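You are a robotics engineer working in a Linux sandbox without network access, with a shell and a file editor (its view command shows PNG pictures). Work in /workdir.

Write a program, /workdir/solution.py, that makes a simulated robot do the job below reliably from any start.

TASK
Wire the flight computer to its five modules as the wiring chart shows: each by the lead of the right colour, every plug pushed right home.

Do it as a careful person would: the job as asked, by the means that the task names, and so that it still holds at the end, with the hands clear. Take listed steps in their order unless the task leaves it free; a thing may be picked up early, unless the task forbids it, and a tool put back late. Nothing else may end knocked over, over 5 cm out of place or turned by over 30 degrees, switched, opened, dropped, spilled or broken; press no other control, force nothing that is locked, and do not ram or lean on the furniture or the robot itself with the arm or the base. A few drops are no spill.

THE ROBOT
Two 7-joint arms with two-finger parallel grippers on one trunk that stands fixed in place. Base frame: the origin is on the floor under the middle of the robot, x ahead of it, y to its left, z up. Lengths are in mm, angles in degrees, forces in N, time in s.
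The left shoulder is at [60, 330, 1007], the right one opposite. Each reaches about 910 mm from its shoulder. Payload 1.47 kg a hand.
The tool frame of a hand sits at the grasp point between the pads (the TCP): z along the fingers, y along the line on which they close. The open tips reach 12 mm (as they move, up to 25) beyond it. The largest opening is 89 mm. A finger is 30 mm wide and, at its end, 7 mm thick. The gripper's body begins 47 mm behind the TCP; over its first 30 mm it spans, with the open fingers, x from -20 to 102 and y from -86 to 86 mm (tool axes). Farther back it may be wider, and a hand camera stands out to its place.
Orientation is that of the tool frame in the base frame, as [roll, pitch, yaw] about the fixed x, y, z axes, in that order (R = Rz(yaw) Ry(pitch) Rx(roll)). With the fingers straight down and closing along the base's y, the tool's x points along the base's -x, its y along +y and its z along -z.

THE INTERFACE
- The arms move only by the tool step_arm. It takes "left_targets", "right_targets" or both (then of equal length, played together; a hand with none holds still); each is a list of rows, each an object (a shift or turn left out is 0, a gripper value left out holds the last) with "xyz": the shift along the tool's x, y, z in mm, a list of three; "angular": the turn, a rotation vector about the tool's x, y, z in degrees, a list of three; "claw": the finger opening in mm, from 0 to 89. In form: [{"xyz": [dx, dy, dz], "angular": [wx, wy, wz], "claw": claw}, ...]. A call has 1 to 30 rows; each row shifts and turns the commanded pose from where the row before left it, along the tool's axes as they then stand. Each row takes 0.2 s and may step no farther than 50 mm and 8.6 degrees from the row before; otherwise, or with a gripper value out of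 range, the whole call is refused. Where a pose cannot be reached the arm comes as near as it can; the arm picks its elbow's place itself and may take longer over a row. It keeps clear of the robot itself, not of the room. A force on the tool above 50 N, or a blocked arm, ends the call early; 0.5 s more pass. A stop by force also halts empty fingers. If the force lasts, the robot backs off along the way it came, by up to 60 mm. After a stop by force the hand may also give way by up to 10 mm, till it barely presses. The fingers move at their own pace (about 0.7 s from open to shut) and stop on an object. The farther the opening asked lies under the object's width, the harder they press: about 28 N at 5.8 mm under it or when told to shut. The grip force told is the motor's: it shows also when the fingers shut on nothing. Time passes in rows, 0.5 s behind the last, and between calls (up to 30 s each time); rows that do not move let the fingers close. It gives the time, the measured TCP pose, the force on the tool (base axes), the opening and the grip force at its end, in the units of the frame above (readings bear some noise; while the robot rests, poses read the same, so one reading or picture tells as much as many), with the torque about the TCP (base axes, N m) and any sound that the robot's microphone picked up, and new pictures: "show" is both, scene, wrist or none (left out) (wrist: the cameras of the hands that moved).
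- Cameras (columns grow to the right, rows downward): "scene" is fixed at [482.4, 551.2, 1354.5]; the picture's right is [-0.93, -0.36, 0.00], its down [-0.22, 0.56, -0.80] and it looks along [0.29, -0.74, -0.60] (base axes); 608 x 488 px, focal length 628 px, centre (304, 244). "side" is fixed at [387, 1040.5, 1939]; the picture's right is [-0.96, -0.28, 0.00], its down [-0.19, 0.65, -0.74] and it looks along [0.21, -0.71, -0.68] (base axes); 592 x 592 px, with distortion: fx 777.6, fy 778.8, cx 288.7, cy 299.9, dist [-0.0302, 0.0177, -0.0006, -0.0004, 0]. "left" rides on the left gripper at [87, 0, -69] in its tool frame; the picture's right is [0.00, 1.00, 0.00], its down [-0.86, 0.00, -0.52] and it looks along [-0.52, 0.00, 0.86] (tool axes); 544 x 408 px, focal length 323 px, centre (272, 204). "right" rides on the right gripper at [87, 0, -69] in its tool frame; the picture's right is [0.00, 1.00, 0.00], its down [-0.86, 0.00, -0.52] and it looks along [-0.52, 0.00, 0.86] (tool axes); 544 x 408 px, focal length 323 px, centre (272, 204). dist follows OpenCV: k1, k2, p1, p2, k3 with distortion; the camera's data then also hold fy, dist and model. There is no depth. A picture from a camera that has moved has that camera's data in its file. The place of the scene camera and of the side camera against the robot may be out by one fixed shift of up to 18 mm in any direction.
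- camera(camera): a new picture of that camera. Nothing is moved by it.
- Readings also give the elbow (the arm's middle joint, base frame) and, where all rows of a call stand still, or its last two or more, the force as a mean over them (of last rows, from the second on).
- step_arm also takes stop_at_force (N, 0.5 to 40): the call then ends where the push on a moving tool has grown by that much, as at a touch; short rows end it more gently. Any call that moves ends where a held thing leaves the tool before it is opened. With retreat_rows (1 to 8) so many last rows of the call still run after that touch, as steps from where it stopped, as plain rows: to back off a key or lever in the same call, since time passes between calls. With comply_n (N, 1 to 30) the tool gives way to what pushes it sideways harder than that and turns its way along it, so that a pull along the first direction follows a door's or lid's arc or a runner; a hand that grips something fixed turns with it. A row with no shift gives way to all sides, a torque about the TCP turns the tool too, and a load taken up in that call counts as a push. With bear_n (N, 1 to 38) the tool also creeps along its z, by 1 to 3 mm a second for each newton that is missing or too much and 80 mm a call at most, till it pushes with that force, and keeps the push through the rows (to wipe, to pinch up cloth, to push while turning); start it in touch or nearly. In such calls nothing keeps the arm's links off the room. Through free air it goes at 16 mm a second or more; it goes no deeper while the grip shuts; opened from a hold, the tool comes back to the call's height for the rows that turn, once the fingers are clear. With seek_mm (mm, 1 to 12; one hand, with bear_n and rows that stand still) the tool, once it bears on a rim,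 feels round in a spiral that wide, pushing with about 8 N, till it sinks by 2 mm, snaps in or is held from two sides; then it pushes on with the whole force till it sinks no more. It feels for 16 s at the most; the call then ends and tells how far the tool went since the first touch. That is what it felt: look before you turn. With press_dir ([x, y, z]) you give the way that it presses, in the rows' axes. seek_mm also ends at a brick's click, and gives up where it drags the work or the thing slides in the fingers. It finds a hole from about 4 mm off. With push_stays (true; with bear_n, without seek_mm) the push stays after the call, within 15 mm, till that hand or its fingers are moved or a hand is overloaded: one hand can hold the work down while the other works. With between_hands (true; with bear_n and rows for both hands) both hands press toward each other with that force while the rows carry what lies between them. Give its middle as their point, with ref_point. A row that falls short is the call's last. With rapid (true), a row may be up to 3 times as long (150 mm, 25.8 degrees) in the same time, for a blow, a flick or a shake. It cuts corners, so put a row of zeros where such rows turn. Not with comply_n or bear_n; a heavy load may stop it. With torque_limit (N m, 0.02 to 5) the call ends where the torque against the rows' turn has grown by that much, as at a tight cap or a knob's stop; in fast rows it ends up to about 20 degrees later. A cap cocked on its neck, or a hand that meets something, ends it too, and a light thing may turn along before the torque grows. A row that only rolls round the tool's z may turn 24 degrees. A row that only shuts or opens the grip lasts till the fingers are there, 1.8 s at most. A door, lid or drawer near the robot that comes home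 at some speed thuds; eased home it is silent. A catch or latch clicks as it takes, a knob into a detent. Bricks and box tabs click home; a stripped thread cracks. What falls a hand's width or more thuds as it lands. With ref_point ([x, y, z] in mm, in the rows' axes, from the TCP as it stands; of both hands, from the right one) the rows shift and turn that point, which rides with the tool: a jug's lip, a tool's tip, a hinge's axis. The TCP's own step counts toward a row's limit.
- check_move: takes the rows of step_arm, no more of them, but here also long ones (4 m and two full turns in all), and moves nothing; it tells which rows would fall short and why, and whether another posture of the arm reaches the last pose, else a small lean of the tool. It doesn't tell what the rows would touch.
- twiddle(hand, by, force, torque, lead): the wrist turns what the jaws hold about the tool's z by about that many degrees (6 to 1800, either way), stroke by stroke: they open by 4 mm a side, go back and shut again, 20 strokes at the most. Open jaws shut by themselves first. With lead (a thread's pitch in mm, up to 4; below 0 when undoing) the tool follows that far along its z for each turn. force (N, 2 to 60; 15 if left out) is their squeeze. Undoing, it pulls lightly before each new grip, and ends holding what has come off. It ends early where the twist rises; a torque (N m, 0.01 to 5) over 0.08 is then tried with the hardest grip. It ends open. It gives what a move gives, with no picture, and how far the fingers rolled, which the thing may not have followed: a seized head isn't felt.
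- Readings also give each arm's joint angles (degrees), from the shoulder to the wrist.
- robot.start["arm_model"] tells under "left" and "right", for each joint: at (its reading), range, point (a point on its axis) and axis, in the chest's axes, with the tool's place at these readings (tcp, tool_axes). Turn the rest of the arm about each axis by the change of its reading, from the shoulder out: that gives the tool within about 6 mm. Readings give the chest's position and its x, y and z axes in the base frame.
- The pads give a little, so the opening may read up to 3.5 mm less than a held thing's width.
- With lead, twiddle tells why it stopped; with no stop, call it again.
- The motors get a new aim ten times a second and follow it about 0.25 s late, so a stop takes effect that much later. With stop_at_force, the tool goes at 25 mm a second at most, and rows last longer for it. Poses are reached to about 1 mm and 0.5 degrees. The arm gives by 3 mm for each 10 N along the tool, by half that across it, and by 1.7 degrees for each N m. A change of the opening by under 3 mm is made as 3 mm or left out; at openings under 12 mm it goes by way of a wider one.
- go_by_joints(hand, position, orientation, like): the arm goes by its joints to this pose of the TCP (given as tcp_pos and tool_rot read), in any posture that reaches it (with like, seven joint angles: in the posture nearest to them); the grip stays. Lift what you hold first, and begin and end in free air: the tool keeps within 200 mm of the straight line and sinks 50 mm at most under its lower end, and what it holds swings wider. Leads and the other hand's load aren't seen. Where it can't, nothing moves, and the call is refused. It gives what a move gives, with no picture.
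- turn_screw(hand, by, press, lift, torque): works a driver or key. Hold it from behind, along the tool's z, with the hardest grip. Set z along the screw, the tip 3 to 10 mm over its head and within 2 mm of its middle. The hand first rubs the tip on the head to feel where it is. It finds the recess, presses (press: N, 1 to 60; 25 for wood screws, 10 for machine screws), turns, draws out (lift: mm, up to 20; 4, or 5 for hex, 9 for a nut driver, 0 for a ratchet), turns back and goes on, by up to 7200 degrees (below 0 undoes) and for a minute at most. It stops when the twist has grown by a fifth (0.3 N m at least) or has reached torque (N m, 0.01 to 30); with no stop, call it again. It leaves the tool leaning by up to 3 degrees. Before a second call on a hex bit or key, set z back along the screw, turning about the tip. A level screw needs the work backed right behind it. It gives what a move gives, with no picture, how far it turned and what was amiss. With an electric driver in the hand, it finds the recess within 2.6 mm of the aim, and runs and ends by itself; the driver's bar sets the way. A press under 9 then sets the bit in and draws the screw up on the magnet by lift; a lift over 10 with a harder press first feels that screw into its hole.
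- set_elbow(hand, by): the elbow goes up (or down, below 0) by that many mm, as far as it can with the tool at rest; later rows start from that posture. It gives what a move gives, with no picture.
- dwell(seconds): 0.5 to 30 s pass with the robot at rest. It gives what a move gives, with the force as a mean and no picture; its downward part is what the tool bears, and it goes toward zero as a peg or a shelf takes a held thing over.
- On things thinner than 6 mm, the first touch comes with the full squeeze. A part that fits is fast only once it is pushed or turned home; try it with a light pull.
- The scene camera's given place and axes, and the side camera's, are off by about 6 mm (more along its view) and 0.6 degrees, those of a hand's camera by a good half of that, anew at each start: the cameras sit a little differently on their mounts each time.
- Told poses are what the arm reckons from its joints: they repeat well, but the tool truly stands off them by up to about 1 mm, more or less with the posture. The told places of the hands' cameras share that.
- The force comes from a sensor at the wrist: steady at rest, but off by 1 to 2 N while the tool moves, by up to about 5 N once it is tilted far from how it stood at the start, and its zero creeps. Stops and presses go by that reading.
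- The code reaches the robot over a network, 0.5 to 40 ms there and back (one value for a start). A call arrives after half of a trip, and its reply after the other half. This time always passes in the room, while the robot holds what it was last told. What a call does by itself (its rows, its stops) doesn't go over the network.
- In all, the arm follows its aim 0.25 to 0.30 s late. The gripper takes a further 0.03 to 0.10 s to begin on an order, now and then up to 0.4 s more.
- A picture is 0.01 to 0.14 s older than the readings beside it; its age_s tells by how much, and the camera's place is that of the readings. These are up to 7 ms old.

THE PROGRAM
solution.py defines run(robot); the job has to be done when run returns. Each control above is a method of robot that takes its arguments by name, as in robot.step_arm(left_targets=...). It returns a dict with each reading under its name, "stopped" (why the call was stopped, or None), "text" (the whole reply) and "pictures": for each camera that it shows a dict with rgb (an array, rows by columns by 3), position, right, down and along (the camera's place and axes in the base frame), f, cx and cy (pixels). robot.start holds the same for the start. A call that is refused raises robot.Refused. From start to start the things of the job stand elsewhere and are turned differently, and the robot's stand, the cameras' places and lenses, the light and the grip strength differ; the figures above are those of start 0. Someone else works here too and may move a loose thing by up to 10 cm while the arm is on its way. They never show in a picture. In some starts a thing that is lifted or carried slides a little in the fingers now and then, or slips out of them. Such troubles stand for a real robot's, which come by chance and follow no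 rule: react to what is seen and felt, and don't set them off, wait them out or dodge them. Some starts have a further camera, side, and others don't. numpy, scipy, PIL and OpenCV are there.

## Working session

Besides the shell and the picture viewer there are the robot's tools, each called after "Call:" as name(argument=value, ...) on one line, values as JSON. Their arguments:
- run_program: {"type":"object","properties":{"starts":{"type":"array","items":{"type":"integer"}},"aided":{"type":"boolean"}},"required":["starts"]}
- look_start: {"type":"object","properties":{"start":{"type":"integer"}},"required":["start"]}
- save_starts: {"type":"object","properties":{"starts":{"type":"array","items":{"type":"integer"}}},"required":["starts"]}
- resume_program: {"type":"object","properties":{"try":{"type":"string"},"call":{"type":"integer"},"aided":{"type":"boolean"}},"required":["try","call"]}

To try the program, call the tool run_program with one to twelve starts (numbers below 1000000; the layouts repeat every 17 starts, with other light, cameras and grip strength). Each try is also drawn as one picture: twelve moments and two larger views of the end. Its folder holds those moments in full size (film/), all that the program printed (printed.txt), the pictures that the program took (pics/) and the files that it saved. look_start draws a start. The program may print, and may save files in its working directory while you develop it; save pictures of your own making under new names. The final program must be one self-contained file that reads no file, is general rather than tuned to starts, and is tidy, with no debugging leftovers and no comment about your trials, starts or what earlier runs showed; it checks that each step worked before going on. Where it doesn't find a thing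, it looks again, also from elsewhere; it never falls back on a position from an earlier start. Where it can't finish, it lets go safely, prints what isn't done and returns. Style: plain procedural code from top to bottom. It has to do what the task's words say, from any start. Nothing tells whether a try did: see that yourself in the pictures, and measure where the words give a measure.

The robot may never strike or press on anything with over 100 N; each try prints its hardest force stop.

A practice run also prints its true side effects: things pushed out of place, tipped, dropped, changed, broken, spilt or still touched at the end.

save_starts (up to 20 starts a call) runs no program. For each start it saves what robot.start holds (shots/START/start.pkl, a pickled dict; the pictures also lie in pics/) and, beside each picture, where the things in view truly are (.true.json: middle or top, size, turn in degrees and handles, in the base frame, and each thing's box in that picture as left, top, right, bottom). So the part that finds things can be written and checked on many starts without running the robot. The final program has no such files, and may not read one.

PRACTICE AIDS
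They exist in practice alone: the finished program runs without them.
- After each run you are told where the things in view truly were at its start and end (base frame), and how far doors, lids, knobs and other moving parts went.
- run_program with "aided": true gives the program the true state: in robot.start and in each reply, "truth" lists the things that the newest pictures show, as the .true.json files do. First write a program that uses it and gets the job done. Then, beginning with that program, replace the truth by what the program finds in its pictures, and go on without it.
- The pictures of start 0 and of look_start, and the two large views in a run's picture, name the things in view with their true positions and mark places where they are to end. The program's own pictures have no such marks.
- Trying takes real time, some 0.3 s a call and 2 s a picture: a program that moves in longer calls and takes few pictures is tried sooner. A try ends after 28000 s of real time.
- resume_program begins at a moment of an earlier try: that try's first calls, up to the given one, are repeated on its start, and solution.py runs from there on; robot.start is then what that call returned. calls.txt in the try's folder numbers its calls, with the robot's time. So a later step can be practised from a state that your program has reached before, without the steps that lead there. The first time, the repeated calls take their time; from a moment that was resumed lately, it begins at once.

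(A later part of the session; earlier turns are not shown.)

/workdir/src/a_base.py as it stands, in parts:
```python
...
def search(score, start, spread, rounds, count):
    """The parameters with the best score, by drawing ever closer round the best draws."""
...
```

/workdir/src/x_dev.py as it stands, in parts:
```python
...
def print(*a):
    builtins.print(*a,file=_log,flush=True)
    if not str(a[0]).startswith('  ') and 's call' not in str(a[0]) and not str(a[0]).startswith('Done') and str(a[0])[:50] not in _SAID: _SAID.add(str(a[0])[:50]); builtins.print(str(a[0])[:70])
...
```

```bash
cd /workdir && cat ins.py; python ins.py 027 | tail -30
```

```text
import re,sys,glob
# insertions: offsets in hand just before, and the outcome
for run in sys.argv[1:]:
  for f in sorted(glob.glob(f'runs/{run}_start*/log.txt')):
    B=re.split(r'\n(?=\d+s call)','\n'+open(f).read())[1:]; out=[]; bad=set()
    for b in B:
        m=re.match(r'(\d+)s call (\d+) pic (\d+) (\w+) done (\d)',b)
        if 'seek' in b and m[4] not in bad:
            i=re.search(r'tail\) \[(.*?)\] tilt (\w+) wanted (\d+)',b); ok=re.findall(r'snap (\w)',b)
            v=[round(float(x)) for x in i[1].split()] if i else [0,0,0]
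            odd=ok!=['T'] or max(map(abs,v))>3
            out.append(f"{m[4][0]}{m[5]}"+(f"{v} t{i and i[2]} {''.join(ok)} p{m[3]}" if odd else ''))
        if 'Trouble' in b or 'askew' in b: bad.add(m[4])
    print(f.split('/')[1],' '.join(out))
027_start11 b0 b1 w0 w1 y0 y1 r0[0, 0, -3] t0 FT p80 r1 g0 g1
027_start12 b0 b1 w0[2, 0, -5] t2 T p40 w1 y0 y1 r0 r1[0, 0, -1] t1 FFi p81
027_start13 b0 b1[0, 0, -4] t2 T p31 w0 w1 y0 y1 r0[-2, 0, 0] t1 FT p82 r1 g0 g1
027_start16 b0 b1 w0[2, 0, -4] t2 T p42 w1[0, 1, -4] t1 T p47 y0 y1 r0 r1 g0 g1
027_start4 b0 b1 w0 w1 y0 y1[0, -1, -4] t1 FFi p63 r0 r1[0, 0, -3] t1 FT p88 g0 g1[-1, 0, -2] t1 TF p112
027_start5 b0 b1[0, 0, -4] t1 T p29 w0 w1 y0 y1 r0[0, 0, -3] t2 FT p78 r1[0, 1, -4] t0 FT p83 g0 g1
027_start7 b0 b1 w0 w1 y0 y1 r0 r1
027_start9 b0 b1 w0[2, -3, -5] t1 T p44 y0[2, -2, -4] t1 FFi p68 r0 r1
```

```bash
cd /workdir && cat > t49.py <<'Q'
import re,sys,glob,numpy as np,collections
D=collections.defaultdict(list)
for run in sys.argv[1:]:
  for f in sorted(glob.glob(f'runs/{run}_start*/log.txt')):
    for b in re.split(r'\n(?=\d+s call)','\n'+open(f).read())[1:]:
        m=re.match(r'(\d+)s call (\d+) pic (\d+) (\w+) done (\d)',b)
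        s=re.search(r'seek (\w+) snap (\w+) (\S+)s went \[(.*?)\] turned (\S+).*?: \[(.*?)\]',b); i=re.search(r'tail\) \[(.*?)\] tilt (\w+)',b)
        if s and i and np.abs(np.array(i[1].split(),float)).max()<8:
            D[m[4]+m[5]].append([s[2]=='True',float(s[3]),*map(float,s[4].split()),*map(float,s[6].split(',')),*map(float,i[1].split())])
np.set_printoptions(precision=1,suppress=True,linewidth=200)
for k in sorted(D):
    a=np.array(D[k]); ok=a[:,0]>0
    print(k,len(a),'ok',ok.sum(),'t',np.percentile(a[ok,1],[25,50,90]),'went',a[ok,2:5].mean(0),a[ok,2:5].std(0),'touch',a[ok,5:8].mean(0),'off',a[:,8:].mean(0),a[:,8:].std(0))
    for r in a[~ok]: print('      fail',r[2:5],'off',r[8:])
Q
python t49.py 026 027; grep -h "heard" runs/02[5-7]_start*/calls.txt | head -3; head -c 600 runs/027_start9/calls.txt
```

```text
blue0 14 ok 14 t [3.8 3.9 4.1] went [ -1.   -0.4 -19. ] [0.9 0.5 1.3] touch [ -1.   -0.2 -11.4] off [-0.3 -0.1 -1.3] [0.7 0.4 1.3]
blue1 14 ok 14 t [3.7 3.8 4. ] went [ -0.6  -0.3 -18. ] [0.7 0.5 1.4] touch [ -0.7   0.  -11.8] off [-0.1  0.2 -2.4] [0.5 0.4 1.3]
green0 14 ok 13 t [3.7 3.9 7.3] went [ -0.4  -0.4 -18. ] [0.9 0.5 1.5] touch [ -0.5  -0.1 -12. ] off [-0.4 -0.2 -1.5] [1.1 0.8 1.7]
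      fail [ -2.   -0.7 -14.4] off [ 0.1  0.2 -1.4]
green1 12 ok 12 t [3.7 3.8 4.7] went [ -1.   -0.3 -18.1] [0.7 0.6 1. ] touch [ -0.7  -0.1 -11.6] off [-0.1 -0.2 -1.1] [0.7 0.6 1.3]
red0 14 ok 11 t [4.3 4.5 5. ] went [ -0.9  -0.2 -18.5] [0.6 0.6 1.2] touch [-0.8  0.  -8.2] off [-0.7 -0.1 -1.6] [0.6 0.4 1. ]
      fail [  1.3  -0.8 -12.5] off [ 0.5 -0.4 -2.6]
      fail [  1.    0.6 -13.8] off [-1.5 -0.4 -0.3]
      fail [  0.8  -0.5 -12.5] off [-0.4  0.  -2.6]
red1 15 ok 11 t [4.2 4.4 6.1] went [ -1.1  -0.3 -18.4] [0.7 0.5 1.4] touch [-0.7  0.2 -8.5] off [ 0.1  0.1 -1.9] [0.5 0.5 1.4]
      fail [  1.7  -1.9 -13.5] off [-0.1  0.7 -3.6]
      fail [  2.2  -0.1 -15.1] off [ 0.4  0.1 -0.8]
      fail [ -0.2  -1.1 -12.6] off [-0.3  0.2 -3. ]
      fail [  0.3  -2.6 -12.5] off [-0.1  0.8 -3.6]
white0 14 ok 14 t [5.7 6.9 9.5] went [ -2.   -0.3 -13. ] [1.2 0.6 1.8] touch [ -1.9  -0.3 -10.6] off [ 0.8 -0.3 -2.8] [1.2 1.  1.5]
white1 14 ok 13 t [4.2 5.5 6.7] went [ -1.2  -0.4 -14.2] [0.8 0.9 1.7] touch [-1.2 -0.  -8.8] off [ 0.3 -0.3 -0.9] [0.7 0.6 2.1]
      fail [ -0.8   0.7 -14.8] off [ 1.2 -0.   4.5]
yellow0 17 ok 15 t [3.7 3.7 4.6] went [ -0.8  -0.1 -17.8] [0.8 0.8 1. ] touch [ -0.9   0.1 -12.6] off [-0.2 -0.7 -2.7] [0.9 1.  1.2]
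      fail [  1.1 -11.2  -2.3] off [ 0.9 -1.9 -4.7]
      fail [-2.5 -8.1 -4. ] off [ 1.7 -2.4 -4.1]
yellow1 15 ok 14 t [3.5 3.8 4.7] went [ -1.1  -0.  -17.8] [0.9 0.8 0.9] touch [ -0.9  -0.3 -12.7] off [ 0.1 -0.2 -2.6] [0.6 0.8 1.2]
      fail [ -3.  -10.2  -4. ] off [ 0.  -1.4 -4.2]
1 3.4 s go_by_joints
2 4.1 s step_arm
3 7.7 s go_by_joints
4 8.5 s step_arm
5 9.8 s go_by_joints
6 11.9 s go_by_joints
7 13.0 s dwell
8 13.0 s camera
9 15.7 s go_by_joints
10 16.7 s dwell
11 16.7 s camera
12 19.4 s go_by_joints
13 21.7 s go_by_joints
14 22.7 s dwell
15 22.8 s camera
16 23.7 s go_by_joints
17 24.8 s dwell
18 24.8 s camera
19 25.9 s go_by_joints
20 26.9 s dwell
21 26.9 s camera
22 28.1 s go_by_joints
23 29.1 s dwell
24 29.2 s camera
25 31.1 s go_by_joints
26 32.6 s go_by_joints
27 34.6 s go_by_joints
28 36.0 s go_by_joints
29 37.0 s dwell
30 37.1 s camera
31 38.1 s go_by_joints
```

```bash
cd /workdir; cat build.sh; wc -l src/*; cat src/a_base.py src/b_arm.py
```

```text
#!/bin/bash
cd /workdir
if [ $# -eq 0 ]; then cat src/[a-w]_*.py | grep -v '#DBG' > solution.py
else cat src/[a-w]_*.py $(for f in "$@"; do echo src/x_$f.py; done) > solution.py; fi
python -m pyflakes solution.py 2>/dev/null | head; true
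   76 src/a_base.py
  240 src/b_arm.py
  103 src/c_see.py
  177 src/d_row.py
  173 src/e_plug.py
  557 src/f_hands.py
  190 src/g_job.py
   47 src/x_dev.py
   32 src/x_e1.py
   25 src/x_e2.py
   12 src/x_e3.py
   20 src/x_faults.py
   26 src/x_survey.py
 1678 total
"""Wire the flight computer to its five modules as the chart on the wall shows.

Lengths are in mm, angles in degrees. A pose is a point and a 3 x 3 matrix whose
columns are the axes. A plug's pose is the middle of its body, with z towards the cord.
"""
import itertools

import cv2
import numpy as np
from scipy import ndimage
from scipy.spatial.transform import Rotation

X, Y, Z = np.eye(3)
HANDS = ("left", "right")
OTHER = {"left": "right", "right": "left"}
SIDE = {"left": 1, "right": -1}
UPRIGHT = np.diag([1.0, -1.0, -1.0])    # fingers down, camera on the far side
CAMERA = np.array([86.8, 0.0, -69.2])   # the hand camera in the tool frame
CAMERA_TILT = 31.1
FINGER_END = 24.5                       # how far the shut fingers reach beyond the TCP
BENCH_HEIGHT = 740.0                    # where the search for the bench top begins
MODULE_HEIGHT = 29.0
BENCH_DEPTH = 335.0                     # from the row of sockets to the wall
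HANG = np.array([63.0, 0.0, -315.0])    # where a lead's free plug hangs, roughly, from the one that is held
CORD = 3.4                              # the thickness of a cord
SHIFTS = (0, 45, -45)                   # by how much the viewpoints are moved for a second and a third look
PARKED = np.array([0.0, 0, 0, 110, 0, 70, 0])       # an arm's joints, roughly, while it waits

# The kinds of plug: the body's measures (thin, wide, long) and the length of the metal tip.
KINDS = {"round": {"body": (12, 12, 27), "tip": 14}, "square": {"body": (13, 15.5, 27), "tip": 13},
         "flat": {"body": (10, 17, 27), "tip": 9}}
MOUTHS = {(4.4, 4.4): "round", (6.4, 6.4): "round", (13, 9): "square", (13, 5.6): "flat"}

NOW = {}        # the newest readings
ARMS = {}       # the arms' geometry
BENCH = {}      # what has been measured of the bench
POPS = []       # the times at which a plug was heard to come out by accident
HELD = {}       # for each hand that holds a lead: what its grip is good for, the grip, and how the lead hangs


# ---------------------------------------------------------------- geometry

def unit(v):
    v = np.asarray(v, float)
    return v / np.linalg.norm(v, axis=-1, keepdims=True)


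def turn(axis, degrees):
    return Rotation.from_rotvec(np.multiply.outer(degrees, unit(axis)), degrees=True).as_matrix()


def angle_between(R0, R1):
    return np.degrees(Rotation.from_matrix(R0.T @ R1).magnitude())


def frame(x, z):
    """Axes with this z, and with x as near to the given one as can be."""
    z = unit(z)
    y = unit(np.cross(z, x))
    return np.column_stack([np.cross(y, z), y, z])


def search(score, start, spread, rounds, count):
    """The parameters with the best score, by drawing ever closer round the best draws."""
    random = np.random.default_rng(0)
    middle, mix = np.array(start, float), np.diag(np.asarray(spread, float))
    best, best_score = middle, -np.inf
    for _ in range(rounds):
        draws = middle + random.standard_normal((count, len(middle))) @ mix.T
        draws[0], draws[1] = middle, best
        scores = score(draws)
        order = np.argsort(-scores)[:max(count // 8, 12)]
        best, best_score, middle = draws[order[0]], scores[order[0]], draws[order].mean(0)
        mix = np.linalg.cholesky(0.8 * np.cov(draws[order].T) + 0.25 * mix @ mix.T)
    return best, best_score


# ---------------------------------------------------------------- the arms

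# Balls that cover a hand from its knuckles to its flange: x, y, z in the tool frame, radius.
HAND_BALLS = np.array([
    [0, -30, -35, 18], [0, 30, -35, 18], [0, -45, -75, 28], [0, 45, -75, 28],
    [0, -35, -110, 32], [0, 35, -110, 32], [0, 0, -160, 42], [-42, -15, -108, 24],
    [-42, 15, -108, 24], [103, 0, -84, 24], [65, 0, -125, 14]], float)
SEEDS = np.array([[0, 25, 0, 100, q5, q6, q7] for q5, q6 in ((0, 60), (0, -60), (-100, 70), (100, 70))
                  for q7 in (-120, 0, 120)], float)


def load_arms(start):
    chest = np.array(start["chest position"], float)
    for hand in HANDS:
        model = start["arm_model"][hand]
        u, _, vt = np.linalg.svd(np.array(model["tool_axes"], float).T)
        ARMS[hand] = {"at": np.array(model["at"], float), "range": np.array(model["range"], float),
                      "axis": unit(model["axis"]), "point": np.array(model["point"], float) + chest,
                      "tcp": np.array(model["tcp"], float) + chest, "axes": u @ vt}


def forward(hand, q):
    """Tool poses, joint points and joint axes for rows of joint angles."""
    arm, q = ARMS[hand], np.atleast_2d(q)
    R, shift = np.tile(np.eye(3), (len(q), 1, 1)), np.zeros((len(q), 3))
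    points, axes = np.empty((2, len(q), 7, 3))
    for j, (point, axis) in enumerate(zip(arm["point"], arm["axis"])):
        points[:, j], axes[:, j] = R @ point + shift, R @ axis
        K, a = np.cross(np.eye(3), axis), np.radians(q[:, j] - arm["at"][j])[:, None, None]
        R = R @ (np.eye(3) + np.sin(a) * K + (1 - np.cos(a)) * (K @ K))
        shift = points[:, j] - R @ point
    return R @ arm["tcp"] + shift, R @ arm["axes"], points, axes


def inverse(hand, p, R, q, steps=36, stiffness=1.0):
    """Joint angles near the rows of q that reach the pose, and which of them do."""
    low, high = ARMS[hand]["range"].T
    q = rest = np.array(np.atleast_2d(q), float)
    for step in range(steps):
        tcp, axes, points, joint_axes = forward(hand, q)
        twist = Rotation.from_matrix(R @ axes.transpose(0, 2, 1)).as_rotvec()
        error = np.hstack([(p - tcp) / 250, twist * stiffness])
        Jt = np.concatenate([np.cross(joint_axes, tcp[:, None] - points) / 250, joint_axes * stiffness], 2)
        J, settling = Jt.transpose(0, 2, 1), step >= steps - 8
        Ji = Jt @ np.linalg.inv(J @ Jt + (1e-4 if settling else 1e-2) * np.eye(6))
        change = (Ji @ error[..., None])[..., 0]
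        if not settling:
            pull = np.radians(0.2 * (rest - q) + np.maximum(low + 35 - q, 0) - np.maximum(q - high + 35, 0))
            change += pull - (Ji @ J @ pull[..., None])[..., 0]
        change /= np.maximum(1, 2 * np.abs(change).max(1))[:, None]
        q = np.clip(q + np.degrees(change), low + 2, high - 2)
    return q, np.linalg.norm(error, axis=1) < 0.004


def balls(hand, q):
    """Middles and radii of balls that cover the hand, the wrist and the forearm."""
    tcp, R, points, _ = forward(hand, q)
    on_hand = tcp[:, None] + HAND_BALLS[:, :3] @ R.transpose(0, 2, 1)
    elbow, wrist, flange = points[:, 3], points[:, 5], tcp - 225 * R[:, :, 2]
    on_arm = np.stack([flange, wrist, (elbow + 2 * wrist) / 3, (2 * elbow + wrist) / 3, elbow], 1)
    return np.concatenate([on_hand, on_arm], 1), np.r_[HAND_BALLS[:, 3], 50, 58, 55, 60, 65]


def room_gap(hand, q):
    """The least distance from the arm to the bench, the modules and the room round them."""
    middles, radii = balls(hand, q)
    if "top" not in BENCH:
        return np.full(len(middles), 100.0)
    x, y, z = middles.transpose(2, 0, 1)
    beside_row = np.maximum(np.abs(x - BENCH["row_x"] + 15) - 45, 0)
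    beside_bench = np.maximum(BENCH["row_y"][1] + 70 - y, 0)
    gaps = [z - BENCH["table"], np.hypot(beside_row, np.maximum(z - BENCH["top"], 0)), BENCH["wall"] - x,
            y - BENCH["row_y"][0] + 250, np.hypot(beside_bench, np.maximum(z - BENCH["table"] - 70, 0))]
    return (np.min(gaps, 0) - radii).min(1)


def arm_gap(hand, q, other_q):
    """The least distance between this arm at each row of q and the other arm."""
    (mine, radii), (others, _) = balls(hand, q), balls(OTHER[hand], other_q)
    return (np.linalg.norm(mine[:, :, None] - others[:, None], axis=3) - radii[:, None] - radii).min((1, 2))


def postures(hand, poses, since=None, bend=42):
    """For each pose the easiest joint angles and what they cost; the cost is infinite out of reach."""
    since = joints(hand) if since is None else since
    seeds = np.vstack([SEEDS, since])
    p, R = (np.repeat(np.array(part, float), len(seeds), 0) for part in zip(*poses))
    q, reached = inverse(hand, p, R, np.tile(seeds, (len(poses), 1)))
    low, high = ARMS[hand]["range"].T
    gap = room_gap(hand, q)
    cost = (np.maximum(35 - np.minimum(q - low, high - q), 0).sum(1) + 0.15 * np.abs(q[:, 2])
            + np.maximum(30 - np.abs(q[:, 5]), 0) + np.maximum(55 - q[:, 3], 0) + np.maximum(15 - gap, 0)
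            + np.maximum(np.abs(q[:, 2:5]) - (45, 145, 110), 0).sum(1) + 0.08 * np.abs(q - since).sum(1))
    cost = np.where(reached & (gap > 2) & (q[:, 3] > bend), cost, np.inf).reshape(len(poses), -1)
    best = np.arange(len(poses)), cost.argmin(1)
    return q.reshape(len(poses), -1, 7)[best], cost[best]


# ---------------------------------------------------------------- moving

class Trouble(Exception):
    """A step did not work out."""


def call(robot, control, **arguments):
    reply = getattr(robot, control)(**arguments)
    NOW.update({key: value for key, value in reply.items() if key != "pictures"})
    if "pop" in reply["text"]:
        POPS.append(NOW["time"])
    return reply


def pose(hand):
    return (np.array(NOW[hand + "_tcp_pos"], float),
            Rotation.from_euler("xyz", NOW[hand + "_tool_rot"], degrees=True).as_matrix())


def joints(hand):
    return np.array(NOW[hand + "_joint angles"], float)


def opening(hand):
    return NOW[hand + "_opening"]


def force(hand):
    return np.array(NOW[hand + "_contact_force"], float)


def step(robot, hand, rows, **options):
    return call(robot, "step_arm", **{hand + "_targets": rows}, **options)


def set_claw(robot, hand, width):
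    step(robot, hand, [{"claw": float(width)}])


def slide_hands(robot, goals, pace=25, **options):
    """Move one tool or both along straight lines to these poses, by at most pace mm a row."""
    moves = {hand: (pose(hand)[1], p - pose(hand)[0], Rotation.from_matrix(pose(hand)[1].T @ R).as_rotvec(True))
             for hand, (p, R) in goals.items()}
    count = max(max(np.linalg.norm(shift) / pace, np.linalg.norm(twist) / 6) for _, shift, twist in moves.values())
    count = int(np.clip(np.ceil(count), 1, 30))
    for hand, (R, shift, twist) in moves.items():
        axes = R @ Rotation.from_rotvec(np.outer(np.arange(count) / count, twist), degrees=True).as_matrix()
        options[hand + "_targets"] = [{"xyz": row.tolist(), "angular": (twist / count).tolist()}
                                      for row in shift / count @ axes]
    if call(robot, "step_arm", **options)["stopped"]:
        raise Trouble(f"a move was stopped: {NOW['stopped']}")


def slide(robot, hand, p, R=None, pace=25, **options):
    slide_hands(robot, {hand: (p, pose(hand)[1] if R is None else R)}, pace, **options)


def is_at(hand, tool, distance, angle):
    return np.linalg.norm(pose(hand)[0] - tool[0]) < distance and angle_between(pose(hand)[1], tool[1]) < angle


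def advance(robot, hand, tool):
    """Move the last stretch to a pose and meet it closely; False where something is in the way."""
    free = force(hand)
    try:
        for _ in range(3):
            slide(robot, hand, *tool, stop_at_force=8)
            if is_at(hand, tool, 0.7, 0.6) or np.linalg.norm(force(hand) - free) > 4:
                break
    except Trouble:
        return False
    return is_at(hand, tool, 2.5, 2.5)


def outwards(hand, tool, lean):
    """The pose with its fingers pointing so many degrees further away from the shoulder."""
    return tool[0], turn(np.cross(tool[0] - ARMS[hand]["point"][0], Z), lean) @ tool[1]


def leaning(hand, p, R, like):
    """The pose at p with the fingers pointing as much further outwards as it takes to reach it, and its posture."""
    for lean in range(0, 50, 7):
        q, reached = inverse(hand, *outwards(hand, (p, R), lean), like, 20)
        if reached[0] and q[0, 3] > 48:
            return *outwards(hand, (p, R), lean), q[0]
    raise Trouble(f"the {hand} hand cannot reach {np.round(p)}")


def route(hand, goal, stray):
    """Joint angles to pass through so that the TCP keeps near a straight line or an arch over it."""
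    start = joints(hand)
    p0, p1 = forward(hand, [start, goal])[0]
    floor = min(10, *room_gap(hand, [start, goal])) - 1
    best, best_cost = None, np.inf
    for rise, legs in itertools.product((0, 50, 110), (1, 2, 3, 5)):
        share = np.linspace(0, 1, legs + 1)[:, None]
        line = p0 + share * (p1 - p0) + np.sin(np.pi * share) * rise * Z
        way = start + share * (goal - start)
        if legs > 1:
            way[1:-1] = inverse(hand, line[1:-1], forward(hand, way[1:-1])[1], way[1:-1], 8, 0.3)[0]
        path, wanted = (np.concatenate(np.linspace(v[:-1], v[1:], 8, axis=1)) for v in (way, line))
        strayed = np.linalg.norm(forward(hand, path)[0] - wanted, axis=1).max()
        cost = (legs + rise / 40 + max(strayed - stray, 0) / 4 + max(floor - room_gap(hand, path).min(), 0) * 5
                + max(10 - arm_gap(hand, path, joints(OTHER[hand])).min(), 0) / 10
                + max(np.abs(np.diff(way, axis=0)).max() - 140, 0) / 10)
        if cost < best_cost:
            best, best_cost = way[1:], cost
        if best_cost < 2:
            break
    return best


def travel(robot, hand, p, R, like=None, stray=40):
    """Go by the joints to a pose in free air, in the posture nearest to like or else the easiest."""
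    q, reached = (None, [False]) if like is None else inverse(hand, p, R, like, 14)
    if not reached[0] and hand not in HELD:
        q, cost = postures(hand, [(p, R)], bend=15)
        reached = np.isfinite(cost)
    if not reached[0]:
        raise Trouble(f"the {hand} hand cannot reach {np.round(p)}")
    way = route(hand, q[0], stray)
    points, axes = forward(hand, way)[:2]
    points[-1], axes[-1] = p, R
    for point, tool, angles in zip(points, axes, way):
        try:
            call(robot, "go_by_joints", hand=hand, position=point.tolist(), like=angles.tolist(),
                 orientation=Rotation.from_matrix(tool).as_euler("xyz", degrees=True).tolist())
        except robot.Refused as refusal:
            print(f'   !! refused {hand} {pose(hand)[0]} {joints(hand).round()} -> {point} {angles.round()} other {pose(OTHER[hand])[0]} gap {arm_gap(hand, np.linspace(joints(hand), angles, 8), joints(OTHER[hand])).round()} {refusal}')  #DBG
            slide(robot, hand, point, tool)
        if NOW["stopped"]:
            raise Trouble(f"a move was stopped: {NOW['stopped']}")
    if not is_at(hand, (p, R), 10, 10):
        raise Trouble(f"the {hand} hand did not get to {np.round(p)}")


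def viewpoint(eye, pitch, yaw=0.0):
    """The tool pose that puts the camera at eye, looking pitch degrees ahead of straight down."""
    R = turn(Z, yaw) @ turn(Y, -pitch - CAMERA_TILT) @ UPRIGHT
    return np.asarray(eye, float) - R @ CAMERA, R
```

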